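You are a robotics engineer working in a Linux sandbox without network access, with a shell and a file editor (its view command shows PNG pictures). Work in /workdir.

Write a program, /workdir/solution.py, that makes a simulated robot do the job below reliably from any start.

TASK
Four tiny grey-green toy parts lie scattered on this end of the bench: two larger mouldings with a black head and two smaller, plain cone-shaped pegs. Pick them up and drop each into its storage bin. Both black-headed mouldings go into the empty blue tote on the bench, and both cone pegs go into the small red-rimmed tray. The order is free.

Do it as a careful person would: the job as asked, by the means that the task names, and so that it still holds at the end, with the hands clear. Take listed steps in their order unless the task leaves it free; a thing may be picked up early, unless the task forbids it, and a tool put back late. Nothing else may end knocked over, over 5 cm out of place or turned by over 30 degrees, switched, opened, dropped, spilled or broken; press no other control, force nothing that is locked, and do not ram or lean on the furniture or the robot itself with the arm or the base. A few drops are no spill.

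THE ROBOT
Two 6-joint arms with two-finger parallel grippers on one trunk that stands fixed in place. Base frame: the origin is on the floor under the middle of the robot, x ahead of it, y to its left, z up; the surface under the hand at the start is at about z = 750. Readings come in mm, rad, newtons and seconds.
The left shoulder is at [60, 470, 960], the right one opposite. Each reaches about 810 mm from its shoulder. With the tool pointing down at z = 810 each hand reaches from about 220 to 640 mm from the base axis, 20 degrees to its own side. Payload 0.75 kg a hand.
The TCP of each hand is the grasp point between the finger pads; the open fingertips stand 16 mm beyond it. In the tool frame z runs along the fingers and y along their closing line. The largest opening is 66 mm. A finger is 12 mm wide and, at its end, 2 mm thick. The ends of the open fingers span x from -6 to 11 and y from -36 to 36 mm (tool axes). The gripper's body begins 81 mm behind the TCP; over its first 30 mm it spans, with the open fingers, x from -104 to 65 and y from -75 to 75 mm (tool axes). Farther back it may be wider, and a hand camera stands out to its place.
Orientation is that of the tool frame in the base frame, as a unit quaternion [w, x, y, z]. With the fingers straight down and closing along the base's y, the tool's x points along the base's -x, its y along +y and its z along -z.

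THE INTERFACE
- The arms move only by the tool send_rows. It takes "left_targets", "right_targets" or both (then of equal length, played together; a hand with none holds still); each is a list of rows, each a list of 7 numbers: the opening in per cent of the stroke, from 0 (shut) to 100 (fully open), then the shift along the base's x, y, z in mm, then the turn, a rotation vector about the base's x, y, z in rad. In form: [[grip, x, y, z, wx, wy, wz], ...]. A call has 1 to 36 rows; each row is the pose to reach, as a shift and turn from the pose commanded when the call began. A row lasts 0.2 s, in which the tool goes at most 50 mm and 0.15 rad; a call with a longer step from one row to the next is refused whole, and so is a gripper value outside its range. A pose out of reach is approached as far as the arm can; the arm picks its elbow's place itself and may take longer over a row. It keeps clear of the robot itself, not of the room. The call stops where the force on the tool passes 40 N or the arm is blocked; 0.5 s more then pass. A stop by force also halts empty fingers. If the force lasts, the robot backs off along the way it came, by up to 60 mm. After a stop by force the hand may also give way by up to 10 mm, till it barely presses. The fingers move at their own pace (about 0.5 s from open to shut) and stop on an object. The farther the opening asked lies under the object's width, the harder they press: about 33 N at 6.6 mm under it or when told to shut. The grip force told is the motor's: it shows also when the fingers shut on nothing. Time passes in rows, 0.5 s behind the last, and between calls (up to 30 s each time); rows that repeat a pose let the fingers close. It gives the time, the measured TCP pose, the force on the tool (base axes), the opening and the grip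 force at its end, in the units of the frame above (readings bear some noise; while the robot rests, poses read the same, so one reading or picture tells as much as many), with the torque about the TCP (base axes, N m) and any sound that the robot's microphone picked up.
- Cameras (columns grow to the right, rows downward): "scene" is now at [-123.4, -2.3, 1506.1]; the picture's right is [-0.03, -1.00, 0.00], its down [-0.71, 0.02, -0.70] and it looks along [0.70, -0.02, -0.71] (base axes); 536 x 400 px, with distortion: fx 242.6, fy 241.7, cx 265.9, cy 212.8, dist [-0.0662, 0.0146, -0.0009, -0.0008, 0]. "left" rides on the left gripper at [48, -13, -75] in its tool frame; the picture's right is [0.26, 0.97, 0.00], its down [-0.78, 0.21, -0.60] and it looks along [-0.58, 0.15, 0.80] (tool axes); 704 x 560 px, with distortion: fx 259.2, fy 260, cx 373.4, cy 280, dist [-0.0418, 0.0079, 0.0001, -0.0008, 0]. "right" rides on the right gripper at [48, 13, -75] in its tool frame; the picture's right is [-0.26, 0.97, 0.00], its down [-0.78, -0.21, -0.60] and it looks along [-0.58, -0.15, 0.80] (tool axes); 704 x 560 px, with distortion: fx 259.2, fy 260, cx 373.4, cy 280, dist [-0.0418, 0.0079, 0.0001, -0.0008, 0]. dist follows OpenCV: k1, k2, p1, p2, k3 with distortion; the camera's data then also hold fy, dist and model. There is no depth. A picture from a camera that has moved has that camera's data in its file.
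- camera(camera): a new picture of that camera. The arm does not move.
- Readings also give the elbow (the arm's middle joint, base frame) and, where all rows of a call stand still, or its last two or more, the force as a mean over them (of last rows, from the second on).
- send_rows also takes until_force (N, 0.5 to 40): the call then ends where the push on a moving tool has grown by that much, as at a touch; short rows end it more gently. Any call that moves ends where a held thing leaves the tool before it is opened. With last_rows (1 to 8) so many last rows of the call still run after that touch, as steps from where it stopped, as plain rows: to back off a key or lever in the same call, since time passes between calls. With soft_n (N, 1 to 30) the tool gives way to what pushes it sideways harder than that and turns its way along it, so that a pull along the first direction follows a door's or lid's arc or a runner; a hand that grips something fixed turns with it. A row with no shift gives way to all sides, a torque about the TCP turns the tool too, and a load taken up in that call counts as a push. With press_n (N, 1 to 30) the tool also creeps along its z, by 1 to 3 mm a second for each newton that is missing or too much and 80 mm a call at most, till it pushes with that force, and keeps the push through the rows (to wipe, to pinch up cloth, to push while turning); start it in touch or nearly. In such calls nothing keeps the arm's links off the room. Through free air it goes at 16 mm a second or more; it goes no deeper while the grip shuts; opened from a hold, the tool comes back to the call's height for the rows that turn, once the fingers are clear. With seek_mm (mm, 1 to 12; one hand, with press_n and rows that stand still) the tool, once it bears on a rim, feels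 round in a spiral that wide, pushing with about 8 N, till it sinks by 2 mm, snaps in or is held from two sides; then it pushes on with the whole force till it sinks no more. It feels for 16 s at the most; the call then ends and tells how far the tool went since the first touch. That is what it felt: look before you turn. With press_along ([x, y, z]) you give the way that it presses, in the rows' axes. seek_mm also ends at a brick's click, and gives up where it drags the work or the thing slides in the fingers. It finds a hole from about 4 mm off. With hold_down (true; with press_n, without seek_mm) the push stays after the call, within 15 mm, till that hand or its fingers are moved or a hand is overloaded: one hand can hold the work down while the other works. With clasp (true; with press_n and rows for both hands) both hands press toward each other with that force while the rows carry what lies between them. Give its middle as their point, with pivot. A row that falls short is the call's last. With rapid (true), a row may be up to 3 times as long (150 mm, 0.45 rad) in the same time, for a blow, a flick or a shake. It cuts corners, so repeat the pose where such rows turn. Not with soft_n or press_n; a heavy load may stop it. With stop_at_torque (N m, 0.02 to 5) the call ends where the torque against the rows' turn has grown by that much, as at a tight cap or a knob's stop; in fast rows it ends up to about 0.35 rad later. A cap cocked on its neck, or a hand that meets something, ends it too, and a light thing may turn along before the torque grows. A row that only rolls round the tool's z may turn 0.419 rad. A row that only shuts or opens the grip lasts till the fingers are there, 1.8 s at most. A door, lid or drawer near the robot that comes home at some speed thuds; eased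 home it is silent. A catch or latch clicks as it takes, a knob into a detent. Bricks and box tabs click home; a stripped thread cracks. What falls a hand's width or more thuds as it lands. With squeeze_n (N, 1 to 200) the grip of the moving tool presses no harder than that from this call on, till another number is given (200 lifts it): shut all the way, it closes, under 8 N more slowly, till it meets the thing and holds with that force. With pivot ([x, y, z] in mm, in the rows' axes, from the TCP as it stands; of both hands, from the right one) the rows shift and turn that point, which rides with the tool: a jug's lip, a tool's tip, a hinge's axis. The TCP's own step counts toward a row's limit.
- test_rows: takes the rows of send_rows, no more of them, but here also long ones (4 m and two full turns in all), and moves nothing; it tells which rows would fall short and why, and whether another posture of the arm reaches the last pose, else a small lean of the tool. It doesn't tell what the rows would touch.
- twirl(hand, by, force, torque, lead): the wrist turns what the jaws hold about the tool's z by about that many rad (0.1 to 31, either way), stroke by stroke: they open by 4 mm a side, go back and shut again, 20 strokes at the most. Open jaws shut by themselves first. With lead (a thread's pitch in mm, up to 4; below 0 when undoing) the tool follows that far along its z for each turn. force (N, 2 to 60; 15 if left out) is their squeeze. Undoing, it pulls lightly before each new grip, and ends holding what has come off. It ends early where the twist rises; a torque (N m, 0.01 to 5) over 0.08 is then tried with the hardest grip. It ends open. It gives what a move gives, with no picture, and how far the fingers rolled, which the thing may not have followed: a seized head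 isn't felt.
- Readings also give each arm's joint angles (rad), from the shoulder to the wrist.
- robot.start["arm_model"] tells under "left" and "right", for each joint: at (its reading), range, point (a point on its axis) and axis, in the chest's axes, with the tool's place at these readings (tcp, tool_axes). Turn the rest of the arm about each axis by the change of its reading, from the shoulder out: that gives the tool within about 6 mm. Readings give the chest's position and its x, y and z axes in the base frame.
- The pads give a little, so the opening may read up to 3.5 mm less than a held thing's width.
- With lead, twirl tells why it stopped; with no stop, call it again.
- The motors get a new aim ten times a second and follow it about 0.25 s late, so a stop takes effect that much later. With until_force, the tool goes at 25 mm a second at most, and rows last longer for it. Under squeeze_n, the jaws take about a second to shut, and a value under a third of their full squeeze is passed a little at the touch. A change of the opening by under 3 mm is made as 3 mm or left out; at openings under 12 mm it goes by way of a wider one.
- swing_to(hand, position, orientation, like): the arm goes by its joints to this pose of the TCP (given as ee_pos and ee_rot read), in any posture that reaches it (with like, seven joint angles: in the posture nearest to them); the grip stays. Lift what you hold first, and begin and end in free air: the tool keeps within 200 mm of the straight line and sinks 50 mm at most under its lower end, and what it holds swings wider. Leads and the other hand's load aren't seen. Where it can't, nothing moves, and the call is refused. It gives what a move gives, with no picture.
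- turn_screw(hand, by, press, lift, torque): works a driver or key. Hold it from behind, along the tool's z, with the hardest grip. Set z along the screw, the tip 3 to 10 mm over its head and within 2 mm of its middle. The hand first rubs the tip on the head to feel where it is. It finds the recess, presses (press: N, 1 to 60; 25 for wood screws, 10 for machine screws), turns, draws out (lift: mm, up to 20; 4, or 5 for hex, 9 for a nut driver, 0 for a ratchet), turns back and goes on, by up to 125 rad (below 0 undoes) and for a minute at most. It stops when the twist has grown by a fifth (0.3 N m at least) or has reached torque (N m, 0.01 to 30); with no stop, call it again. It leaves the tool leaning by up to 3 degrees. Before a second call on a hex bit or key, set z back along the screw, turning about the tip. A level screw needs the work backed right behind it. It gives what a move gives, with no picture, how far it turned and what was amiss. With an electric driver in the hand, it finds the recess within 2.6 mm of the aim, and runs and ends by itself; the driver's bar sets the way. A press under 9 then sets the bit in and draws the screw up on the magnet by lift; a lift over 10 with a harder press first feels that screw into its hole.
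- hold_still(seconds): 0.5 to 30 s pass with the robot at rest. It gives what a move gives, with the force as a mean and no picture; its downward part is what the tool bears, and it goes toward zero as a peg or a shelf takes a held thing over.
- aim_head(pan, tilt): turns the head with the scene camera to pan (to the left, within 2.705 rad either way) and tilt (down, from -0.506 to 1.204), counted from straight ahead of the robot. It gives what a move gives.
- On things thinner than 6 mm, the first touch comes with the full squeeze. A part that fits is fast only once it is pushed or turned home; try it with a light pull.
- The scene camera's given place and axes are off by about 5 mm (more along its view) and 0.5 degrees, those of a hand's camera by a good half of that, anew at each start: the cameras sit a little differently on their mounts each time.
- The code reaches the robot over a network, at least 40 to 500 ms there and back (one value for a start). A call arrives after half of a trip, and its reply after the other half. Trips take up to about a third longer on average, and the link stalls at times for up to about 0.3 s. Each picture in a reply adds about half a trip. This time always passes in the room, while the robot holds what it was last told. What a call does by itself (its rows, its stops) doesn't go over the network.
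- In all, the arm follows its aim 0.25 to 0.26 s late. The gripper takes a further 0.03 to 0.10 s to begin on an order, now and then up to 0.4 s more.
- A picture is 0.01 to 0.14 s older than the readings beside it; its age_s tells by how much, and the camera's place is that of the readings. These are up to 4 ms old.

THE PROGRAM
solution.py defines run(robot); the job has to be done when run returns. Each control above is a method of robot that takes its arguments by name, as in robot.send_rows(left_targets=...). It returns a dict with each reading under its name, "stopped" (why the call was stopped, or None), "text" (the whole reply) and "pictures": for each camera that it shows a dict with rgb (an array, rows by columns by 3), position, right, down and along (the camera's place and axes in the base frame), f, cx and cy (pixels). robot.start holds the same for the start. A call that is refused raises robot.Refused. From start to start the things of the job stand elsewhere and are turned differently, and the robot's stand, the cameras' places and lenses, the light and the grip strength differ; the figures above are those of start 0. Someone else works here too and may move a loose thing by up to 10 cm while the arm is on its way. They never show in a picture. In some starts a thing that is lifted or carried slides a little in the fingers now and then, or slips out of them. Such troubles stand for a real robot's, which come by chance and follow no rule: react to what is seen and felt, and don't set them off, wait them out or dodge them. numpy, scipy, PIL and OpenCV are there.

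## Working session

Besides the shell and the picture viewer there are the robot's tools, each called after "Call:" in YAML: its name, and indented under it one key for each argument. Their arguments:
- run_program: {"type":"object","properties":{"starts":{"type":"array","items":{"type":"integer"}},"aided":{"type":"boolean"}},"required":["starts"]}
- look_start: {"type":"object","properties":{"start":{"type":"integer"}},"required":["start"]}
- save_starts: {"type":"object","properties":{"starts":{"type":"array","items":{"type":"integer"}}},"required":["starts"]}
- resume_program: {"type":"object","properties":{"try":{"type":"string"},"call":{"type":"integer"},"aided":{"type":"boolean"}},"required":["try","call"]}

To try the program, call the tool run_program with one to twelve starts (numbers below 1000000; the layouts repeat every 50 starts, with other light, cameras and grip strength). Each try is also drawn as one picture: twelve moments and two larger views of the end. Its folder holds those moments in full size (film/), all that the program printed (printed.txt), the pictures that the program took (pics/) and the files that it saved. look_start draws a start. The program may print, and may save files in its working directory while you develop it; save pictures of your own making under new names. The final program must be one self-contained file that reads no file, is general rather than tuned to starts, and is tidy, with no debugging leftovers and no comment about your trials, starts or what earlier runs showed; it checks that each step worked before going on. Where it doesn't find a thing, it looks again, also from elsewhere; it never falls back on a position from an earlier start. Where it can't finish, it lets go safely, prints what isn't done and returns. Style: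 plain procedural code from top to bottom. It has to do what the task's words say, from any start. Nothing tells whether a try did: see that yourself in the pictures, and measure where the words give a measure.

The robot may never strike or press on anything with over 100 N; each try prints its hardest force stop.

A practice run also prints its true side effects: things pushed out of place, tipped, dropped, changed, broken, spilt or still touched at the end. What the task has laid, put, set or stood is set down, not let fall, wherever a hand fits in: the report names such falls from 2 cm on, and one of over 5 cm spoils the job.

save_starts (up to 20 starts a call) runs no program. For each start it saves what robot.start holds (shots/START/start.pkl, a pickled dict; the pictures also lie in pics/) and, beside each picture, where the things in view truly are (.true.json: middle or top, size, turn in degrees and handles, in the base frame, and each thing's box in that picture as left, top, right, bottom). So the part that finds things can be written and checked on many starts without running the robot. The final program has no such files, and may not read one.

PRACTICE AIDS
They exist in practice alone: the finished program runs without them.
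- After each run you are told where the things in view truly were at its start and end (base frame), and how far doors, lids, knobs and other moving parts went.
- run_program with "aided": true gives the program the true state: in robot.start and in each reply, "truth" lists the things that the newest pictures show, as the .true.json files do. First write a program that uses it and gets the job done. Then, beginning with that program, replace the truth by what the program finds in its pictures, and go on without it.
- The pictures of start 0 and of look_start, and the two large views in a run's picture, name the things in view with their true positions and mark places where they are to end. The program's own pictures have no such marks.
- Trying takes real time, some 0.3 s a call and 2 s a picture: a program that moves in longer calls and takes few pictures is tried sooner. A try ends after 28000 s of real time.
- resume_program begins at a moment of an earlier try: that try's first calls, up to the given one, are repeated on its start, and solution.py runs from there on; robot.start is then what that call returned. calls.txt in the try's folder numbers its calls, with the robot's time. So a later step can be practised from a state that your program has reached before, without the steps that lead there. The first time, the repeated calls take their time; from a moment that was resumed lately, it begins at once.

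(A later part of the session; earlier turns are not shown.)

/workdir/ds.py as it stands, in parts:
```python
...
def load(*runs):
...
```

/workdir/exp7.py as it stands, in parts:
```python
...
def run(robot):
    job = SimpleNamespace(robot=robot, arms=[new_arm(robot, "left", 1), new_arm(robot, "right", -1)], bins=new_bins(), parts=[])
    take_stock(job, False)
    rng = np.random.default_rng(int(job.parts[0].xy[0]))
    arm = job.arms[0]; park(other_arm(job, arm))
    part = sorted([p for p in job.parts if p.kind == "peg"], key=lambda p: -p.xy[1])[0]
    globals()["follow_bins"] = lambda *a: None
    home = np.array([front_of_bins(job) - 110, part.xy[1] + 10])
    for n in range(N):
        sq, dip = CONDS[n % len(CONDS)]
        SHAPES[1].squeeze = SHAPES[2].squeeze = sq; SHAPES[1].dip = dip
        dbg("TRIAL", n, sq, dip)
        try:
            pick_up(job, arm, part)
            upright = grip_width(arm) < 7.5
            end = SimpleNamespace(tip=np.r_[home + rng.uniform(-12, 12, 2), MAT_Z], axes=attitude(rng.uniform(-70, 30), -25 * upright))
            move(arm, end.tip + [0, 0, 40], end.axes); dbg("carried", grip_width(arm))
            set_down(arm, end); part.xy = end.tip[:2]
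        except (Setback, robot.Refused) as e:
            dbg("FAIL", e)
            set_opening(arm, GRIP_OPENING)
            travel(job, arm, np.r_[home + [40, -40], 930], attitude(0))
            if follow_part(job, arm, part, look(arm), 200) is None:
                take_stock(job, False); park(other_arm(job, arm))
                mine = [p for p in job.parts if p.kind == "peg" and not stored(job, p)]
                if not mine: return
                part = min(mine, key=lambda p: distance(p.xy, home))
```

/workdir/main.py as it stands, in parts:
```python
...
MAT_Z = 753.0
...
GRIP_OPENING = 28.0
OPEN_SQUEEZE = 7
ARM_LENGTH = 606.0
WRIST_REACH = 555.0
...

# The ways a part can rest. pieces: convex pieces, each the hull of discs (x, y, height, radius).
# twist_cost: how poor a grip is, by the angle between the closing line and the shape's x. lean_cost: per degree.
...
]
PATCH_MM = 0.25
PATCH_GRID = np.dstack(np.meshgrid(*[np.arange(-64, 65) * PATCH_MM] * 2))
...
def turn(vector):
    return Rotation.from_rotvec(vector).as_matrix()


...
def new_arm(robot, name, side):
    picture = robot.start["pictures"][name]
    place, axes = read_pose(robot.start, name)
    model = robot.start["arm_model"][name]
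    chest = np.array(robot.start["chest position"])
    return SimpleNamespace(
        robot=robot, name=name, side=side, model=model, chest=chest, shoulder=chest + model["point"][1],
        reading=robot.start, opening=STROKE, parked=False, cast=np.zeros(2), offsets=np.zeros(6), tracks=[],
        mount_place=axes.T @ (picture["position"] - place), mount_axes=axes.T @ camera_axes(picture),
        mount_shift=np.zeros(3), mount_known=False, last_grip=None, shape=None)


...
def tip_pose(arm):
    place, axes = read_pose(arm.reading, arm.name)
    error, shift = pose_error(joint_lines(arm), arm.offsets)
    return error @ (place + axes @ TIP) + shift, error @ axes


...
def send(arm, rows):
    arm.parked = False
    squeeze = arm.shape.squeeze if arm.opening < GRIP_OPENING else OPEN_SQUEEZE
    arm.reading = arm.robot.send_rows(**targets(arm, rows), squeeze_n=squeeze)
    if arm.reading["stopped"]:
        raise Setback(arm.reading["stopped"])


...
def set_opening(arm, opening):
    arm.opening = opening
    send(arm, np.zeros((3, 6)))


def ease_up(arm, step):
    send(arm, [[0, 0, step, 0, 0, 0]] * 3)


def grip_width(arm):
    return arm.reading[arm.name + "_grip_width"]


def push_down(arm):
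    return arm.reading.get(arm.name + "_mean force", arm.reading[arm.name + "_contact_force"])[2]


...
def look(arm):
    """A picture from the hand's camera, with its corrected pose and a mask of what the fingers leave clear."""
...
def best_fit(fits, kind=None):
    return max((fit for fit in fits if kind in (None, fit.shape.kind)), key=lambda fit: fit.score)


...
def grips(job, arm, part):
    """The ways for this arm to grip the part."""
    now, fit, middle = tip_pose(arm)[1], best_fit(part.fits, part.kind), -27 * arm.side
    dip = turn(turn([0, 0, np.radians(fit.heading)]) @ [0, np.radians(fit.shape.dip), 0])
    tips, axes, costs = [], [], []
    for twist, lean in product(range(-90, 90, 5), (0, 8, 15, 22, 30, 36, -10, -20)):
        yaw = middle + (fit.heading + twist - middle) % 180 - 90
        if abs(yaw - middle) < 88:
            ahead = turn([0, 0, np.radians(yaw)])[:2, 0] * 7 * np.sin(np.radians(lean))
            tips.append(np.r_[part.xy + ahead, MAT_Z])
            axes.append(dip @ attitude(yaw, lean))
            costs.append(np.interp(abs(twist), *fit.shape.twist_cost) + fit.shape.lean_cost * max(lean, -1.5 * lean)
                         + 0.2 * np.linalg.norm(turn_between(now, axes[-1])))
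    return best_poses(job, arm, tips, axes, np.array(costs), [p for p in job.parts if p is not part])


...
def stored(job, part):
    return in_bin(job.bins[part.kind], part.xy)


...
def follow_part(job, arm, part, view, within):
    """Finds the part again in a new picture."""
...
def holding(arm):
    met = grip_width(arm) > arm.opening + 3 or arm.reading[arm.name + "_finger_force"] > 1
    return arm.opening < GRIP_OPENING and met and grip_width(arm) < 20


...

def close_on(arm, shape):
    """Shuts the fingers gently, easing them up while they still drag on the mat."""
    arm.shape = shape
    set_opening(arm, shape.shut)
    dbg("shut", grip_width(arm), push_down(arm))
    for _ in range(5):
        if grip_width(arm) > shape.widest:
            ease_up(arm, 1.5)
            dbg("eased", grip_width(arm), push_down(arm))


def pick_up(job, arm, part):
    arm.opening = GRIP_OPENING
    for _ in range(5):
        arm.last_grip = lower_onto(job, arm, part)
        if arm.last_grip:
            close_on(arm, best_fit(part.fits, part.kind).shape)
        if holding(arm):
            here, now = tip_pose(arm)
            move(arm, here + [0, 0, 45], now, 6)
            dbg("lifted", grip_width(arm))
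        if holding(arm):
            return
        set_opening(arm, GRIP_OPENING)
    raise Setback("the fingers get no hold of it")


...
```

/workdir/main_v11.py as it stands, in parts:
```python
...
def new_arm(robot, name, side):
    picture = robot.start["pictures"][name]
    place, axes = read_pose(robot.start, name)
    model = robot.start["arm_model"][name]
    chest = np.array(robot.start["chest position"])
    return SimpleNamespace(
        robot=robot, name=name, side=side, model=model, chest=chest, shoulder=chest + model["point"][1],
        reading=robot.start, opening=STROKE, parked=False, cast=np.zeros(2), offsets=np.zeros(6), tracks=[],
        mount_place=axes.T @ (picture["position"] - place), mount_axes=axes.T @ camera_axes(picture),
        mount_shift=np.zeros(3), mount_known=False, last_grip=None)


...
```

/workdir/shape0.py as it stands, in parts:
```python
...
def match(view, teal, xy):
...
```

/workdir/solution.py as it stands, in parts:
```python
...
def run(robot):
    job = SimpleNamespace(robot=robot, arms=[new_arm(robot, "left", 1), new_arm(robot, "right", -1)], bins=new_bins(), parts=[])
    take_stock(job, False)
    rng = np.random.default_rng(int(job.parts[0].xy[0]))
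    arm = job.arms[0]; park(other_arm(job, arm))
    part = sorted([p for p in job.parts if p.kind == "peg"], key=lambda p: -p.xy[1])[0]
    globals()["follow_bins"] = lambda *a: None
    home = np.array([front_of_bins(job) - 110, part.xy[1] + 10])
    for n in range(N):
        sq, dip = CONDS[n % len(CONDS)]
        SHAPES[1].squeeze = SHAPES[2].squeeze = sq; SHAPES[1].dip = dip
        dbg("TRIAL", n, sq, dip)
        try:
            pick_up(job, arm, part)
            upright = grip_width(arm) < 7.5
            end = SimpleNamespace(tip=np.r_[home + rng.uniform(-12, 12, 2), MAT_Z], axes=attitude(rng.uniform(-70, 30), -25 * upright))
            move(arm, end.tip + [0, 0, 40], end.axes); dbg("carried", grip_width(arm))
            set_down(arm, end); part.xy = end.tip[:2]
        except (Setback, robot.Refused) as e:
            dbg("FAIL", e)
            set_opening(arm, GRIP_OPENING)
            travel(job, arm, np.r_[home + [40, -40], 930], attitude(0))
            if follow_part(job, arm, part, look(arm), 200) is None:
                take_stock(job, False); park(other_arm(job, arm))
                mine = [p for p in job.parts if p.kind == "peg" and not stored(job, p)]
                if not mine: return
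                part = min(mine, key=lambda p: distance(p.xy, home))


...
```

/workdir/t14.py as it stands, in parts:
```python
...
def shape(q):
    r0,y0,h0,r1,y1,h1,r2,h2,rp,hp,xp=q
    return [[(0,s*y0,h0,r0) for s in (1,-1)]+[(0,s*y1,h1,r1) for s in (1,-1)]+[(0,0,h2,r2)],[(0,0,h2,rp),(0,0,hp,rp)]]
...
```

```bash
cd /workdir; cat > cl4.py <<'EOF'
import pickle,numpy as np,re,glob,sys
from scipy.spatial.transform import Rotation
np.set_printoptions(precision=1,suppress=True,linewidth=220)
for run in sys.argv[1:]:
    L=pickle.load(open(run+'/log.pkl','rb')); tr=open(run+'/trace.txt').read().split('\n'); cond=''
    for j,l in enumerate(tr):
        if 'TRIAL' in l: cond=' '.join(l.split()[3:])
        m=re.match(r'\s*(\d+) shut',l)
        if not m: continue
        i=int(m.group(1)); name='left' if 'left_targets' in L[i][1] else 'right'
        r=L[i][2]; p=np.array(r[name+'_ee_pos']); w,x,y,z=r[name+'_ee_rot']; A=Rotation.from_quat([x,y,z,w]).as_matrix()
        ps=[t for t in L[i-1][2]['truth'] if 'peg' in t['name'] or 'mould' in t['name']]
        t0=min(ps,key=lambda t:np.linalg.norm(t['centre']-p)); others=[t['centre'] for t in ps if t is not t0]
        def peg(r):
            q=np.array(r[name+'_ee_pos']); c=[t for t in r['truth'] if t['name']==t0['name'] and t['centre'] not in others]
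            return min(c,key=lambda t:np.linalg.norm(t['centre']-q)) if c else dict(centre=[0,0,0],tilt=-1,yaw=0)
        bt=[x for x in tr[j-4:j] if 'between' in x][-1].split()[3:]
        off=90 if 'peg' in t0['name'] else 0; tw=lambda t,A:(np.degrees(np.arctan2(A[1,1],A[0,1]))-t['yaw']-off+90)%180-90
        ser=[]
        for k in range(i,min(i+12,len(L))):
            if L[k][0]!='send_rows': continue
            q=L[k][2]; t=peg(q); s='%d/%.1f'%(t['tilt'],q[name+'_grip_width'])
            if L[k][1][name+'_targets'][-1][0]>30:
                ser.append('open d=%.0f z%.0f'%(np.linalg.norm(np.subtract(t['centre'][:2],q[name+'_ee_pos'][:2])),t['centre'][2])); break
            if not ser or ser[-1]!=s: ser.append(s)
        u=peg(r)
        print(run[-2:],i,'[%s]'%cond,t0['name'][0],'tilt',t0['tilt'],'tw %.0f>%.0f'%(tw(t0,A),tw(u,A)),'f',r[name+'_finger_force'],'dz %.0f'%(u['centre'][2]-t0['centre'][2]),*bt[:2],'|',*ser)
EOF
python3 cl4.py runs/015_*; grep "FAIL" runs/015*/trace.txt | cut -c1-120
```

```text
17 48 [2 9] c tilt 82 tw 1>1 f 3.1 dz 0 -1.0 -1.4 | 82/13.1 82/8.3 open d=2 z755
17 80 [2 14] c tilt 82 tw 5>5 f 0.6 dz 0 0.1 -0.1 | 82/7.2 open d=7 z755
17 107 [2 14] c tilt 82 tw -0>-0 f 0.0 dz 0 0.4 -0.5 | 82/7.6 open d=7 z755
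17 134 [2 14] c tilt 82 tw -0>-0 f 0.5 dz 0 0.8 0.4 | 82/8.5 open d=6 z755
17 160 [2 14] c tilt 82 tw -0>-0 f 1.1 dz 0 0.4 -1.6 | 82/7.0 open d=7 z755
17 186 [2 14] c tilt 82 tw 1>-0 f 0.6 dz 0 0.4 -0.6 | 82/7.4 open d=8 z755
17 240 [2 5] c tilt 82 tw 1>3 f 3.3 dz 2 1.0 -0.4 | 73/13.3 74/13.3 78/13.3 open d=12 z755
17 274 [2 9] c tilt 82 tw 3>2 f 22.3 dz 0 -0.8 1.5 | 79/7.9 82/7.0 open d=5 z755
17 304 [2 9] c tilt 82 tw 3>3 f 28.1 dz 0 1.7 -0.5 | 79/7.9 82/7.9 open d=5 z755
17 335 [2 14] c tilt 82 tw 3>4 f 0.1 dz 0 -0.9 0.2 | 82/7.0 open d=3 z755
17 361 [2 14] c tilt 82 tw 4>2 f 13.1 dz 0 1.4 0.0 | 81/7.7 172/7.7 open d=361 z2
17 417 [2 5] c tilt 82 tw 0>0 f 4.0 dz 0 -0.1 1.8 | 83/13.0 81/13.0 91/13.0 87/13.0 88/13.0 open d=6 z755
17 453 [2 9] c tilt 82 tw -1>1 f 1.1 dz 0 0.4 -0.3 | 81/13.1 88/13.1 open d=2 z755
17 487 [2 9] c tilt 82 tw 5>3 f 1.6 dz 0 1.6 -0.4 | 80/12.8 82/6.7 open d=5 z755
17 513 [2 9] c tilt 82 tw 2>2 f 4.0 dz 0 1.6 0.8 | 82/13.0 79/13.0 88/13.0 87/13.0 open d=4 z755
17 548 [2 14] c tilt 82 tw 2>2 f 0.8 dz 0 0.1 0.2 | 82/8.5 open d=7 z755
17 575 [2 14] c tilt 82 tw 2>2 f 0.1 dz 0 -1.1 0.4 | 82/8.6 open d=6 z755
17 603 [2 14] c tilt 82 tw 1>0 f 0.0 dz 0 0.0 0.0 | 82/7.4 open d=8 z755
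17 628 [2 14] c tilt 82 tw 1>2 f 0.1 dz 0 -0.3 -0.7 | 82/8.1 open d=8 z755
17 655 [2 14] c tilt 82 tw 1>1 f 0.0 dz 0 0.7 0.2 | 82/8.1 open d=9 z755
17 689 [2 5] c tilt 82 tw 2>1 f 3.4 dz 0 0.2 0.1 | 79/12.8 86/12.8 84/12.8 open d=6 z755
17 725 [2 9] c tilt 82 tw 4>1 f 2.9 dz 0 -2.4 -0.0 | 80/11.0 82/7.4 open d=6 z755
17 749 [2 9] c tilt 82 tw 3>2 f 4.2 dz 0 2.3 0.0 | 82/13.0 82/7.7 open d=6 z755
17 780 [2 9] c tilt 82 tw 1>1 f 1.2 dz 0 0.1 -0.6 | 82/13.1 82/7.4 open d=7 z755
17 809 [2 14] c tilt 82 tw 2>2 f 0.1 dz 0 -0.6 -0.7 | 82/7.4 open d=9 z755
17 834 [2 14] c tilt 82 tw 1>2 f 0.1 dz 0 -0.0 0.3 | 82/8.1 open d=8 z755
17 859 [2 14] c tilt 82 tw 2>2 f 0.2 dz 0 -1.1 0.1 | 82/6.8 open d=7 z755
17 886 [2 14] c tilt 82 tw 3>3 f 0.7 dz 0 0.0 -0.3 | 82/8.1 open d=10 z755
17 909 [2 14] c tilt 82 tw 3>3 f 0.1 dz 0 -0.6 -0.7 | 82/6.8 open d=9 z755
17 940 [2 5] c tilt 82 tw 3>-41 f 0.0 dz 1 -0.8 -0.9 | 72/7.9 open d=3 z755
17 970 [2 5] c tilt 82 tw 4>-64 f 6.1 dz 1 0.0 0.2 | 77/6.8 77/7.6 open d=406 z342
t4 49 [2 9] c tilt 82 tw 0>1 f 4.3 dz 0 1.0 1.2 | 81/12.9 82/7.4 open d=3 z755
t4 82 [2 14] c tilt 82 tw 0>0 f 0.1 dz 0 -0.3 0.5 | 82/8.2 open d=8 z755
t4 109 [2 14] c tilt 82 tw 0>0 f 0.0 dz 0 0.3 -0.1 | 82/8.2 open d=9 z755
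t4 136 [2 14] c tilt 82 tw 0>0 f 0.0 dz 0 -1.6 -0.4 | 85/7.4 open d=10 z755
t4 165 [2 14] c tilt 82 tw -0>1 f 13.4 dz 0 0.4 0.2 | 82/7.8 82/7.4 open d=3 z755
t4 196 [2 5] c tilt 82 tw 1>0 f 2.6 dz 0 -0.2 -0.7 | 84/13.3 88/13.3 89/13.3 88/13.3 open d=6 z759
t4 231 [2 9] c tilt 82 tw 0>1 f 4.1 dz 0 0.5 -0.0 | 82/7.4 82/6.2 open d=4 z755
t4 256 [2 9] c tilt 82 tw 1>1 f 3.8 dz 0 1.0 0.3 | 82/12.9 82/7.4 open d=6 z755
t4 286 [2 9] c tilt 82 tw 1>1 f 4.5 dz 0 0.4 -0.7 | 80/12.9 87/12.9 88/12.9 open d=15 z755
t4 320 [2 14] c tilt 82 tw 1>1 f 0.1 dz 0 1.2 -0.4 | 82/8.2 open d=5 z755
t4 347 [2 14] c tilt 82 tw 1>1 f 0.0 dz 0 0.1 0.7 | 82/8.2 open d=5 z755
t4 377 [2 14] c tilt 82 tw 2>2 f 0.1 dz 0 -2.9 3.3 | 83/8.6 open d=3 z755
t4 404 [2 14] c tilt 82 tw 2>2 f 0.0 dz 0 0.3 -0.7 | 83/7.4 open d=4 z755
t4 429 [2 14] c tilt 82 tw 2>1 f 0.3 dz 0 0.3 -0.4 | 82/7.0 open d=6 z755
t4 461 [2 5] c tilt 82 tw 2>1 f 4.0 dz 0 0.4 1.0 | 84/12.9 82/12.9 93/12.9 89/12.9 open d=3 z755
t4 495 [2 9] c tilt 82 tw -2>0 f 4.1 dz 0 -0.1 0.5 | 82/12.9 82/7.4 open d=5 z755
t4 528 [2 9] c tilt 82 tw 1>1 f 2.8 dz 0 0.8 -0.5 | 82/13.3 82/6.6 open d=6 z755
t4 559 [2 14] c tilt 82 tw -0>2 f 14.6 dz 0 1.5 -0.4 | 81/8.2 82/7.0 open d=6 z755
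t4 589 [2 5] c tilt 82 tw 1>1 f 2.8 dz 0 -0.4 -0.2 | 84/13.3 85/13.3 89/13.3 88/13.3 89/13.3 open d=6 z755
t4 651 [2 9] c tilt 82 tw 2>1 f 3.9 dz 0 0.2 1.1 | 82/12.9 82/7.4 open d=8 z755
t4 681 [2 14] c tilt 82 tw 0>0 f 13.2 dz 0 1.4 0.6 | 79/8.2 78/7.8 88/7.8 90/7.8 89/7.8 open d=3 z755
t4 713 [2 5] c tilt 82 tw 1>1 f 4.2 dz 1 0.0 0.5 | 82/12.9 83/12.9 87/12.9 86/12.9 88/12.9 open d=5 z755
t4 745 [2 9] c tilt 82 tw 3>1 f 1.1 dz 1 -0.3 -0.0 | 82/13.3 83/13.3 90/13.3 91/13.3 open d=4 z755
t4 780 [2 9] c tilt 82 tw 1>1 f 4.0 dz 0 -0.7 -0.4 | 82/12.9 82/7.4 open d=4 z755
t4 810 [2 14] c tilt 82 tw 0>1 f 0.0 dz 0 0.0 0.5 | 82/7.0 open d=5 z755
t4 836 [2 14] c tilt 82 tw 1>1 f 0.1 dz 0 -0.9 0.5 | 82/8.2 open d=8 z755
t4 863 [2 14] c tilt 82 tw 1>1 f 10.9 dz 0 -1.2 0.1 | 81/7.8 82/7.0 open d=3 z755
t4 896 [2 5] c tilt 82 tw 2>1 f 4.4 dz 2 -0.8 -0.1 | 97/12.9 98/12.9 101/12.9 103/12.9 102/12.9 open d=7 z755
t4 930 [2 9] c tilt 82 tw 1>0 f 4.1 dz 0 1.2 0.1 | 81/12.9 82/7.8 open d=3 z755
t4 964 [2 9] c tilt 82 tw -0>1 f 3.7 dz 0 -1.2 0.2 | 82/12.9 82/8.2 open d=2 z755
t4 995 [2 14] c tilt 82 tw 0>-1 f 0.4 dz 0 -1.7 0.9 | 82/8.2 open d=5 z755
t4 1022 [2 14] c tilt 82 tw -0>-0 f 0.2 dz 0 -0.7 -0.3 | 82/7.8 open d=5 z755
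t4 1049 [2 14] c tilt 82 tw -0>-0 f 10.4 dz 0 -0.4 -0.3 | 80/7.8 79/7.8 92/7.8 91/7.8 90/7.8 open d=3 z755
t4 1084 [2 5] c tilt 82 tw 0>1 f 1.1 dz 0 -0.7 -0.3 | 83/13.3 85/13.3 88/13.3 89/13.3 open d=4 z755
t4 1117 [2 9] c tilt 82 tw 2>2 f 0.5 dz 0 0.1 0.3 | 82/8.2 open d=7 z755
t4 1142 [2 9] c tilt 82 tw 2>-0 f 3.9 dz 0 -0.7 0.0 | 80/12.5 81/12.5 87/12.5 174/6.2 open d=310 z2
t4 1199 [2 9] c tilt 82 tw -6>-1 f 25.7 dz 0 0.4 -1.0 | 78/8.2 76/7.8 82/8.2 open d=67 z755
t4 1232 [2 14] c tilt 82 tw 1>1 f 2.4 dz 0 0.5 -0.8 | 80/13.3 82/7.4 open d=1 z755
t4 1265 [2 5] c tilt 82 tw 2>2 f 4.1 dz 1 -1.8 -0.1 | 80/12.9 81/12.9 84/12.9 85/12.9 open d=3 z755
t4 1300 [2 9] c tilt 82 tw 3>2 f 29.0 dz 0 -1.4 -0.3 | 81/7.8
runs/015_start17/trace.txt: 49 FAIL stopped in row 5 (left hand): the held thing left the tool; the commanded pose is no
runs/015_start17/trace.txt:187 FAIL the fingers get no hold of it
runs/015_start17/trace.txt:275 FAIL stopped in row 4 (left hand): the held thing left the tool; the commanded pose is no
runs/015_start17/trace.txt:305 FAIL stopped in row 4 (left hand): the held thing left the tool; the commanded pose is no
runs/015_start17/trace.txt:362 FAIL stopped in row 10 (left hand): the held thing left the tool; the commanded pose is n
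runs/015_start17/trace.txt:656 FAIL the fingers get no hold of it
runs/015_start17/trace.txt:750 FAIL stopped in row 5 (left hand): the held thing left the tool; the commanded pose is no
runs/015_start17/trace.txt:781 FAIL stopped in row 4 (left hand): the held thing left the tool; the commanded pose is no
runs/015_start17/trace.txt:910 FAIL the fingers get no hold of it
runs/015_start17/trace.txt:975 FAIL it is no longer where it was
runs/015_start4/trace.txt: 50 FAIL stopped in row 6 (left hand): the held thing left the tool; the commanded pose is now
runs/015_start4/trace.txt:166 FAIL stopped in row 6 (left hand): the held thing left the tool; the commanded pose is now
runs/015_start4/trace.txt:257 FAIL stopped in row 5 (left hand): the held thing left the tool; the commanded pose is now
runs/015_start4/trace.txt:430 FAIL the fingers get no hold of it
runs/015_start4/trace.txt:496 FAIL stopped in row 5 (left hand): the held thing left the tool; the commanded pose is now
runs/015_start4/trace.txt:529 FAIL stopped in row 5 (left hand): the held thing left the tool; the commanded pose is now
runs/015_start4/trace.txt:560 FAIL stopped in row 5 (left hand): the held thing left the tool; the commanded pose is now
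runs/015_start4/trace.txt:622 FAIL stopped in row 3 (left hand): the held thing left the tool; the commanded pose is now
runs/015_start4/trace.txt:652 FAIL stopped in row 5 (left hand): the held thing left the tool; the commanded pose is now
runs/015_start4/trace.txt:781 FAIL stopped in row 5 (left hand): the held thing left the tool; the commanded pose is now
runs/015_start4/trace.txt:864 FAIL stopped in row 2 (left hand): the held thing left the tool; the commanded pose is now
runs/015_start4/trace.txt:931 FAIL stopped in row 4 (left hand): the held thing left the tool; the commanded pose is now
runs/015_start4/trace.txt:965 FAIL stopped in row 5 (left hand): the held thing left the tool; the commanded pose is now
runs/015_start4/trace.txt:1145 FAIL stopped in row 4 (left hand): the held thing left the tool; the commanded pose is no
runs/015_start4/trace.txt:1201 FAIL stopped in row 17 (left hand): the held thing left the tool; the commanded pose is n
runs/015_start4/trace.txt:1233 FAIL stopped in row 3 (left hand): the held thing left the tool; the commanded pose is no
```

```bash
cd /workdir && python3 - <<'EOF'
s=open('main.py').read()
def rep(a,b,n=1):
    global s
    assert s.count(a)==n,(a,s.count(a))
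    s=s.replace(a,b)
a=s.index('# The ways a part can rest'); b=s.index('PATCH_MM = 0.25')
s=s[:a]+'''# The ways a part can rest. It consists of convex pieces, each the hull of discs (x, y, height, radius).
# Its width between the fingers and the cost of that grip go by the twist from its x to the closing line.
# The hand tips along with its x by dip; leaning it further costs lean_cost a degree.
SHAPES = [
    SimpleNamespace(  # flat, x toward the head
        kind="moulding", dip=0, lean_cost=0.05, twists=[0, 15, 30, 42, 55, 65, 78, 90],
        widths=[16.6, 16.2, 15.4, 15, 14, 13.4, 12.6, 12.4], costs=[1, 1.6, 5, 12, 6, 2.5, 0.6, 0],
        pieces=[[(x, y, height, r) for x, y, r in ((-4.8, 0, 3.7), (-0.9, 2.8, 3.3), (-0.9, -2.8, 3.3))
                 for height in (0.4, 4.4)], [(4.9, 0, 3.6, 2.8), (4.9, 0, 6.5, 2.8)]]),
    SimpleNamespace(  # lying, x toward the pin
        kind="peg", dip=3, lean_cost=0.25, twists=[0, 10, 25, 45, 90],
        widths=[13.1, 13.3, 13.3, 12, 11], costs=[0, 2, 10, 25, 25],
        pieces=[[(-5.8, 4.6, 2.6, 0.9), (-5.8, -4.6, 2.6, 0.9), (-5.5, 0, 6, 0.9), (-6.2, 0, 0.6, 0.9),
                 (1.7, 1.5, 1.9, 0.9), (1.7, -1.5, 1.9, 0.9)], [(1.7, 0, 1.9, 0.9), (5.6, 0, 1.6, 0.9)]]),
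    SimpleNamespace(  # standing on its oval base, x across the flat sides
        kind="peg", dip=0, lean_cost=0.15, twists=[0, 10, 25, 90], widths=[5.1, 5.1, 6, 10], costs=[0, 1, 12, 25],
        pieces=[[(0, 3.2, 0.5, 1.8), (0, -3.2, 0.5, 1.8), (0, 1.1, 0.6, 2.8), (0, -1.1, 0.6, 2.8), (0, 0, 9.4, 1.6)],
                [(0, 0, 9.4, 0.9), (0, 0, 12.9, 0.9)]]),
]
'''+s[b:]
rep('OPEN_SQUEEZE = 7\n','OVERLAP = 2.2\nHOLD_N = 2\nOPEN_N = 7\n')
rep(', last_grip=None, shape=None)',', last_grip=None)')
rep('squeeze = arm.shape.squeeze if arm.opening < GRIP_OPENING else OPEN_SQUEEZE','squeeze = HOLD_N if arm.opening < GRIP_OPENING else OPEN_N')
rep('np.interp(abs(twist), *fit.shape.twist_cost)','np.interp(abs(twist), fit.shape.twists, fit.shape.costs)')
a=s.index('def close_on('); b=s.index('def pick_up(')
s=s[:a]+'''def close_on(arm, fit):
    """Closes gently to just under the part's width, so that a part that slips is not wedged and shot out."""
    line = tip_pose(arm)[1][:, 1]
    twist = abs((np.degrees(np.arctan2(line[1], line[0])) - fit.heading + 90) % 180 - 90)
    width = np.interp(twist, fit.shape.twists, fit.shape.widths)
    set_opening(arm, width - OVERLAP)
    dbg("shut", grip_width(arm), "want %.1f" % width, push_down(arm))
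    for _ in range(5):
        if grip_width(arm) > width + 1.5:
            ease_up(arm, 1.5)
            dbg("eased", grip_width(arm), push_down(arm))


'''+s[b:]
rep('close_on(arm, best_fit(part.fits, part.kind).shape)','close_on(arm, best_fit(part.fits, part.kind))')
rep('grip_width(arm) > arm.opening + 3 or','grip_width(arm) > arm.opening + 1.5 or')
open('main.py','w').write(s)
EOF
sed -e 's/^N = 44; CONDS.*/N = 44; CONDS = [(2, 0), (2, 2), (2, 4)]/' -e 's/SHAPES\[1\].squeeze = SHAPES\[2\].squeeze = sq/globals()["HOLD_N"] = sq/' exp7.py > exp8.py
cat main.py exp8.py rec2.py > solution.py; head -16 exp8.py
```

```text
N = 44; CONDS = [(2, 0), (2, 2), (2, 4)]
def run(robot):
    job = SimpleNamespace(robot=robot, arms=[new_arm(robot, "left", 1), new_arm(robot, "right", -1)], bins=new_bins(), parts=[])
    take_stock(job, False)
    rng = np.random.default_rng(int(job.parts[0].xy[0]))
    arm = job.arms[0]; park(other_arm(job, arm))
    part = sorted([p for p in job.parts if p.kind == "peg"], key=lambda p: -p.xy[1])[0]
    globals()["follow_bins"] = lambda *a: None
    home = np.array([front_of_bins(job) - 110, part.xy[1] + 10])
    for n in range(N):
        sq, dip = CONDS[n % len(CONDS)]
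        globals()["HOLD_N"] = sq; SHAPES[1].dip = dip
        dbg("TRIAL", n, sq, dip)
        try:
            pick_up(job, arm, part)
```

Call:
run_program:
  starts: [17,4]
  aided: true

```text
start 17: the program ran to its end; ended at 1118 s after 891 calls; force stops 0; side effects: none; picture: runs/016_start17/film.png
truly, at the start (base frame, mm): black-headed moulding middle [323.0, 93.0, 757.0], turned 58.0 degrees; empty blue tote middle [526.0, -29.0, 786.0], turned -90.0 degrees; black-headed moulding middle [379.0, -1.0, 757.0], turned -9.0 degrees; cone peg middle [323.0, 230.0, 755.0], turned -90.0 degrees; small red tray middle [501.0, 262.0, 763.0], turned -90.0 degrees; cone peg middle [308.0, 304.0, 755.0], turned -20.0 degrees; red stop button of the right fume booth middle [458.0, 598.0, 985.0], slid to -0.0 (shut 0.0, open 4.0); green start button of the right fume booth middle [458.0, 604.0, 898.0], slid to -0.0 (shut 0.0, open 4.0); fan speed knob of the right fume booth middle [455.0, 598.0, 820.0], turned to 0.0 degrees (shut 0.0, open 120.0)
truly, at the end (base frame, mm): black-headed moulding middle [323.0, 93.0, 757.0], turned 58.0 degrees; empty blue tote middle [526.0, -29.0, 786.0], turned -90.0 degrees; black-headed moulding middle [379.0, -1.0, 757.0], turned -9.0 degrees; cone peg middle [323.0, 230.0, 755.0], turned -90.0 degrees; small red tray middle [501.0, 262.0, 763.0], turned -90.0 degrees; cone peg middle [437.0, 265.0, 755.0], turned -38.0 degrees; red stop button of the right fume booth middle [458.0, 598.0, 985.0], slid to -0.0 (shut 0.0, open 4.0); green start button of the right fume booth middle [458.0, 604.0, 898.0], slid to -0.0 (shut 0.0, open 4.0); fan speed knob of the right fume booth middle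 [455.0, 598.0, 820.0], turned to 0.0 degrees (shut 0.0, open 120.0)
truly, parts that move: red stop button of the right fume booth slides from 0 (shut) to 4 (open) mm: -0 at the start, -0 to -0 on the way, -0 at the end; green start button of the right fume booth slides from 0 (shut) to 4 (open) mm: -0 at the start, -0 to -0 on the way, -0 at the end; fan speed knob of the right fume booth turns from 0 (shut) to 120 (open) degrees: 0 at the start, 0 to 0 on the way, 0 at the end

start 4: the program ran to its end; ended at 1574 s after 1300 calls; force stops 0; side effects: none; picture: runs/016_start4/film.png
truly, at the start (base frame, mm): black-headed moulding middle [334.0, -71.0, 757.0], turned 146.0 degrees; empty blue tote middle [576.0, -79.0, 786.0], turned -90.0 degrees; black-headed moulding middle [445.0, -64.0, 757.0], turned -3.0 degrees; cone peg middle [373.0, 180.0, 755.0], turned -90.0 degrees; small red tray middle [551.0, 212.0, 763.0], turned -90.0 degrees; cone peg middle [358.0, 254.0, 755.0], turned -20.0 degrees; red stop button of the right fume booth middle [508.0, 548.0, 985.0], slid to -0.0 (shut 0.0, open 4.0); green start button of the right fume booth middle [508.0, 554.0, 898.0], slid to -0.0 (shut 0.0, open 4.0); fan speed knob of the right fume booth middle [505.0, 548.0, 820.0], turned to 0.0 degrees (shut 0.0, open 120.0)
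truly, at the end (base frame, mm): black-headed moulding middle [334.0, -71.0, 757.0], turned 146.0 degrees; empty blue tote middle [576.0, -79.0, 786.0], turned -90.0 degrees; small red tray middle [551.0, 212.0, 763.0], turned -90.0 degrees; cone peg middle [350.0, 247.0, 755.0], turned -39.0 degrees; fan speed knob of the right fume booth middle [505.0, 548.0, 820.0], turned to 0.0 degrees (shut 0.0, open 120.0); red stop button of the right fume booth middle [508.0, 548.0, 985.0], slid to -0.0 (shut 0.0, open 4.0)
truly, parts that move: red stop button of the right fume booth slides from 0 (shut) to 4 (open) mm: -0 at the start, -0 to -0 on the way, -0 at the end; green start button of the right fume booth slides from 0 (shut) to 4 (open) mm: -0 at the start, -0 to -0 on the way, -0 at the end; fan speed knob of the right fume booth turns from 0 (shut) to 120 (open) degrees: 0 at the start, 0 to 0 on the way, 0 at the end
Traceback (most recent call last):
  File "solution.py", line 994, in run
    _inner(rec)
    ~~~~~~^^^^^
  File "solution.py", line 946, in run
    pick_up(job, arm, part)
    ~~~~~~~^^^^^^^^^^^^^^^^
  File "solution.py", line 836, in pick_up
    arm.last_grip = lower_onto(job, arm, part)
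                    ~~~~~~~~~~^^^^^^^^^^^^^^^^
  File "solution.py", line 796, in lower_onto
    sighting = follow_part(job, arm, part, look(arm), within)
                                           ~~~~^^^^^
  File "solution.py", line 203, in look
    view = take_view(arm.robot, arm.name)
  File "solution.py", line 193, in take_view
    picture = robot.camera(camera=camera)["pictures"][camera]
              ~~~~~~~~~~~~^^^^^^^^^^^^^^^
  File "solution.py", line 973, in g
    if len(s.log) > 1300: raise RuntimeError('cap')
                          ^^^^^^^^^^^^^^^^^^^^^^^^^
RuntimeError: cap
```

```bash
cd /workdir; python3 cl4.py runs/016_*; grep "FAIL" runs/016*/trace.txt | cut -c1-120; tail -5 runs/016_start17/trace.txt
```

```text
17 47 [2 0] c tilt 82 tw 1>0 f 4.3 dz 2 0.4 0.6 | 107/13.1 106/13.1 107/13.1 106/13.1 107/13.1 open d=13 z755
17 81 [2 2] c tilt 82 tw 1>1 f 2.8 dz 2 0.9 0.4 | 91/13.1 90/13.1 92/13.1 93/13.1 open d=11 z755
17 118 [2 4] c tilt 82 tw 1>2 f 3.9 dz 0 0.0 -0.1 | 82/13.0 81/13.0 88/13.0 86/13.0 open d=17 z755
17 153 [2 0] c tilt 82 tw 2>2 f 4.2 dz 1 -1.3 0.6 | 86/13.0 85/13.1 86/13.1 open d=10 z755
17 187 [2 2] c tilt 82 tw -0>1 f 3.6 dz 2 -0.7 -1.2 | 91/13.0 90/13.0 94/13.1 93/13.1 open d=10 z755
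17 222 [2 4] c tilt 82 tw -1>0 f 2.6 dz 0 2.0 0.6 | 82/13.1 87/13.1 86/13.1 open d=23 z755
17 256 [2 0] c tilt 82 tw 4>3 f 3.8 dz 2 0.7 -0.1 | 100/13.0 101/13.0 99/13.0 101/13.0 open d=13 z760
17 292 [2 2] c tilt 180 tw 1>2 f 3.6 dz 0 -0.7 -0.0 | 178/5.0 179/5.0 156/5.0 155/5.0 open d=36 z755
17 330 [2 4] c tilt 82 tw -2>3 f 3.4 dz 1 -0.9 1.3 | 83/13.1 84/13.1 85/13.1 87/13.1 open d=16 z755
17 364 [2 0] c tilt 82 tw 2>1 f 3.7 dz 3 -0.1 0.2 | 104/13.0 103/13.1 105/13.1 106/13.1 105/13.1 open d=10 z760
17 395 [2 2] c tilt 180 tw 0>0 f 1.3 dz 0 0.5 1.4 | 180/18.7 178/4.3 178/5.0 156/5.0 155/5.0 open d=40 z755
17 430 [2 4] c tilt 82 tw 3>2 f 3.2 dz 0 -0.6 1.5 | 83/13.1 84/13.1 86/13.1 87/13.1 open d=9 z755
17 463 [2 0] c tilt 82 tw 2>2 f 3.8 dz 0 0.4 -0.5 | 82/13.0 81/13.0 82/13.0 open d=6 z755
17 494 [2 2] c tilt 82 tw 1>1 f 2.7 dz 0 0.6 -0.1 | 82/13.3 82/13.1 84/13.1 open d=9 z755
17 528 [2 4] c tilt 82 tw 5>2 f 2.7 dz 1 -1.6 -0.6 | 89/13.1 88/13.1 92/13.1 94/13.1 93/13.1 open d=13 z755
17 563 [2 0] c tilt 82 tw 1>1 f 2.7 dz 0 0.3 0.3 | 83/13.1 81/13.1 83/13.1 85/13.1 84/13.1 83/13.1 open d=11 z755
17 597 [2 2] c tilt 82 tw -1>2 f 3.0 dz 0 -1.3 -0.4 | 81/13.1 80/13.1 87/13.1 84/13.1 85/13.1 open d=3 z755
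17 658 [2 4] c tilt 82 tw 2>2 f 3.6 dz 0 -0.8 0.5 | 81/12.2 82/11.2 open d=5 z755
17 687 [2 0] c tilt 82 tw 2>2 f 3.9 dz 2 -0.9 0.6 | 98/13.1 98/13.0 97/13.0 98/13.0 open d=11 z759
17 717 [2 2] c tilt 82 tw -1>3 f 3.6 dz 0 -0.0 0.3 | 84/13.1 86/13.1 open d=8 z755
17 749 [2 4] c tilt 82 tw 1>2 f 3.7 dz 1 0.1 -0.0 | 86/13.0 89/13.0 90/13.0 open d=12 z755
17 783 [2 0] c tilt 82 tw 4>-2 f 1.3 dz 4 -0.2 -0.7 | 108/13.7 107/13.7 109/13.7 108/13.7 open d=10 z758
17 818 [2 2] c tilt 82 tw 1>-35 f 0.1 dz 0 -2.4 0.6 | 82/10.8 open d=142 z755
t4 50 [2 0] c tilt 82 tw 0>-1 f 3.3 dz 4 -0.9 -0.2 | 112/13.3 113/13.3 110/13.3 111/13.3 112/13.3 open d=5 z755
t4 83 [2 2] c tilt 82 tw -1>1 f 3.8 dz 1 -0.3 -0.3 | 77/13.3 78/13.3 77/13.3 79/13.3 92/13.3 open d=6 z755
t4 120 [2 4] c tilt 82 tw 2>1 f 3.8 dz 0 0.6 0.6 | 82/12.9 88/13.3 85/13.3 86/13.3 open d=12 z755
t4 155 [2 0] c tilt 82 tw 2>2 f 3.5 dz 4 -0.1 0.2 | 113/13.3 114/13.3 113/13.3 112/13.3 113/13.3 open d=4 z755
t4 187 [2 2] c tilt 82 tw -0>1 f 0.0 dz 5 -0.4 0.5 | 180/11.3 open d=3 z760
t4 214 [2 2] c tilt 180 tw 1>2 f 10.5 dz 1 0.1 -0.5 | 178/4.7 155/4.7 154/4.7 open d=58 z755
t4 250 [2 4] c tilt 82 tw -1>-3 f 2.7 dz 1 -0.7 1.4 | 88/13.3 89/13.3 90/13.3 93/13.3 92/13.3 open d=10 z757
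t4 284 [2 0] c tilt 82 tw 0>12 f 0.0 dz 1 1.0 0.4 | 78/10.5 open d=104 z756
t4 314 [2 0] c tilt 78 tw 11>-12 f 2.5 dz 2 0.4 2.1 | 103/13.7 101/13.7 104/13.7 103/13.7 102/13.7 open d=9 z755
t4 349 [2 2] c tilt 82 tw 2>1 f 1.7 dz 1 0.9 0.2 | 95/13.3 94/13.3 97/13.3 85/13.3 open d=8 z755
t4 384 [2 4] c tilt 82 tw 1>1 f 2.6 dz 0 -0.3 0.1 | 84/13.3 86/13.3 88/13.3 open d=3 z755
t4 420 [2 0] c tilt 82 tw 2>2 f 4.1 dz 1 -0.7 0.2 | 92/12.9 91/12.9 92/12.9 93/12.9 92/12.9 open d=11 z755
t4 455 [2 2] c tilt 82 tw -2>0 f 3.8 dz 0 0.4 -0.2 | 82/12.9 80/13.3 85/13.3 86/13.3 85/13.3 open d=15 z755
t4 485 [2 4] c tilt 82 tw 3>1 f 3.8 dz 0 -0.1 -0.1 | 84/12.9 83/12.9 89/12.9 88/12.9 open d=12 z755
t4 514 [2 0] c tilt 82 tw 3>1 f 3.7 dz 0 0.1 1.3 | 83/12.9 82/12.9 84/12.9 83/12.9 open d=6 z755
t4 549 [2 2] c tilt 82 tw 1>1 f 4.1 dz 1 -0.7 -1.2 | 89/12.9 87/12.9 92/12.9 91/12.9 open d=3 z755
t4 584 [2 4] c tilt 82 tw 2>1 f 3.7 dz 0 0.2 -0.2 | 82/12.9 82/11.7 open d=77 z755
t4 613 [2 0] c tilt 82 tw 1>1 f 0.1 dz 5 -1.3 -0.5 | 180/10.1 open d=4 z760
t4 639 [2 0] c tilt 180 tw 1>1 f 2.8 dz 0 -1.5 0.1 | 179/5.1 178/5.1 158/5.1 156/5.1 open d=31 z755
t4 673 [2 2] c tilt 82 tw 1>1 f 3.5 dz 0 -0.9 -0.4 | 83/13.3 85/13.3 84/13.3 85/13.3 open d=8 z755
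t4 705 [2 4] c tilt 82 tw -0>2 f 0.2 dz 0 0.1 0.7 | 82/10.1 open d=4 z755
t4 732 [2 4] c tilt 82 tw 2>1 f 2.9 dz 0 -2.1 1.1 | 84/13.3 82/13.3 open d=12 z755
t4 762 [2 0] c tilt 82 tw -0>5 f 0.1 dz 5 -0.9 0.0 | 180/10.5 open d=4 z760
t4 790 [2 0] c tilt 180 tw 5>1 f 4.2 dz 0 -1.9 1.2 | 178/5.1 159/5.1 157/5.1 open d=48 z755
t4 826 [2 2] c tilt 82 tw 1>1 f 4.1 dz 3 -0.1 -0.2 | 103/13.3 104/13.3 103/13.3 105/13.3 open d=11 z755
t4 862 [2 4] c tilt 82 tw -1>2 f 2.9 dz 1 -0.4 -0.2 | 82/13.3 81/13.3 82/11.3 open d=72 z755
t4 892 [2 0] c tilt 82 tw -5>-4 f 1.1 dz 4 0.8 0.3 | 117/13.3 116/13.3 118/13.3 119/13.3 118/13.3 open d=10 z755
t4 925 [2 2] c tilt 82 tw 0>1 f 4.0 dz 3 -0.7 0.5 | 105/13.3 104/13.3 108/13.3 109/13.3 108/13.3 107/13.3 open d=12 z755
t4 956 [2 4] c tilt 82 tw 2>69 f 0.1 dz 1 -0.9 0.2 | 78/11.3 open d=6 z756
t4 988 [2 4] c tilt 78 tw -10>-3 f 2.7 dz 1 -1.6 1.1 | 86/13.3 85/13.3 92/13.3 91/13.3 open d=4 z755
t4 1022 [2 0] c tilt 82 tw -1>6 f 4.0 dz 5 -0.1 0.5 | 116/12.9 117/12.9 116/12.9 open d=5 z755
t4 1053 [2 2] c tilt 82 tw 3>0 f 4.0 dz 1 -0.4 0.0 | 93/13.3 94/13.3 95/13.3 open d=7 z755
t4 1084 [2 4] c tilt 82 tw 0>0 f 3.7 dz 0 -1.0 -0.0 | 83/12.9 88/12.9 86/12.9 87/12.9 open d=11 z755
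t4 1120 [2 0] c tilt 82 tw 2>-0 f 1.0 dz 2 0.2 0.5 | 102/13.7 104/13.7 101/13.7 102/13.7 open d=6 z755
t4 1156 [2 2] c tilt 82 tw 1>65 f 0.1 dz 1 -0.4 0.2 | 77/11.3 open d=14 z756
t4 1187 [2 2] c tilt 77 tw 9>-15 f 4.0 dz 4 0.4 -0.1 | 104/13.7 106/13.7 open d=9 z755
t4 1219 [2 4] c tilt 82 tw -1>1 f 1.6 dz 0 0.3 1.0 | 81/12.1 82/11.7 open d=5 z755
t4 1246 [2 4] c tilt 82 tw 1>1 f 3.8 dz 1 -0.6 0.1 | 82/12.9 84/12.9 87/12.9 open d=11 z755
t4 1282 [2 0] c tilt 82 tw -2>-0 f 3.7 dz 2 0.1 -1.6 | 99/13.3 91/13.3 94/13.3 93/12.9 92/12.9 open d=10 z755
runs/016_start17/trace.txt:659 FAIL stopped in row 3 (left hand): the held thing left the tool; the commanded pose is no
runs/016_start17/trace.txt:824 FAIL it is no longer where it was
runs/016_start17/trace.txt:828 FAIL the left hand has no clear way there
runs/016_start17/trace.txt:831 FAIL the left hand has no clear way there
runs/016_start17/trace.txt:834 FAIL the left hand has no clear way there
runs/016_start17/trace.txt:837 FAIL the left hand has no clear way there
runs/016_start17/trace.txt:840 FAIL the left hand has no clear way there
runs/016_start17/trace.txt:843 FAIL the left hand has no clear way there
runs/016_start17/trace.txt:846 FAIL the left hand has no clear way there
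runs/016_start17/trace.txt:849 FAIL the left hand has no clear way there
runs/016_start17/trace.txt:852 FAIL the left hand has no clear way there
runs/016_start17/trace.txt:855 FAIL the left hand has no clear way there
runs/016_start17/trace.txt:858 FAIL the left hand has no clear way there
runs/016_start17/trace.txt:861 FAIL the left hand has no clear way there
runs/016_start17/trace.txt:864 FAIL the left hand has no clear way there
runs/016_start17/trace.txt:867 FAIL the left hand has no clear way there
runs/016_start17/trace.txt:870 FAIL the left hand has no clear way there
runs/016_start17/trace.txt:873 FAIL the left hand has no clear way there
runs/016_start17/trace.txt:876 FAIL the left hand has no clear way there
runs/016_start17/trace.txt:879 FAIL the left hand has no clear way there
runs/016_start17/trace.txt:882 FAIL the left hand has no clear way there
runs/016_start17/trace.txt:885 FAIL the left hand has no clear way there
runs/016_start17/trace.txt:888 FAIL the left hand has no clear way there
runs/016_start4/trace.txt:585 FAIL stopped in row 8 (left hand): the held thing left the tool; the commanded pose is now
runs/016_start4/trace.txt:733 FAIL stopped in row 6 (left hand): the held thing left the tool; the commanded pose is now
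runs/016_start4/trace.txt:864 FAIL stopped in row 6 (left hand): the held thing left the tool; the commanded pose is now
891    blob [332.2 101.7] d 319 m 0.98 60 p 0.90 60 s 0.83 120
891    blob [389.    8.2] d 385 m 0.98 350 p 0.87 125 s 0.81 95
891    blob [331.4 238.3] d 274 m 0.91 5 p 0.99 0 s 0.91 95
891    blob [445.5 275. ] d 306 m 0.92 215 p 0.98 45 s 0.93 0
891 cpu 71
```

```bash
cd /workdir && python3 - <<'EOF'
s=open('main.py').read()
def rep(a,b,n=1):
    global s
    assert s.count(a)==n,(a,s.count(a))
    s=s.replace(a,b)
rep('kind="moulding", dip=0,','kind="moulding", dip=0, grip_x=0,')
rep('kind="peg", dip=3,','kind="peg", dip=3, grip_x=0,')
rep('kind="peg", dip=0,','kind="peg", dip=0, grip_x=0,')
rep('''            tips.append(np.r_[part.xy + ahead, MAT_Z])''','''            tips.append(np.r_[spot + ahead, MAT_Z])''')
rep('''    tips, axes, costs = [], [], []
    for twist, lean in''','''    spot = part.xy + turn([0, 0, np.radians(fit.heading)])[:2, 0] * fit.shape.grip_x
    tips, axes, costs = [], [], []
    for twist, lean in''')
open('main.py','w').write(s)
s=open('exp8.py').read()
rep('CONDS = [(2, 0), (2, 2), (2, 4)]','CONDS = [(90, -5.3), (70, -3.8), (90, -3.8)]')
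rep('''globals()["HOLD_N"] = sq; SHAPES[1].dip = dip''','''S = SHAPES[1]; S.dip = 0; S.grip_x = dip; S.twists = [0, 45, 60, 70, 80, 90]; S.widths = [13.1, 12, 10.2, 10.1, 10.4, 10.7]
        S.costs = [30, 30, 10, 0, 5, 10] if sq == 70 else [30, 30, 20, 10, 4, 0]''')
rep('upright = grip_width(arm) < 7.5','upright = grip_width(arm) < 6.5')
rep('''            if follow_part(job, arm, part, look(arm), 200) is None:''','''            if "no clear" in str(e) or follow_part(job, arm, part, look(arm), 200) is None:''')
rep('''not stored(job, p)]''','''not stored(job, p) and grips(job, arm, p)]''')
open('exp9.py','w').write(s)
EOF
cat main.py exp9.py rec2.py > solution.py
```

```text
(no output)
```

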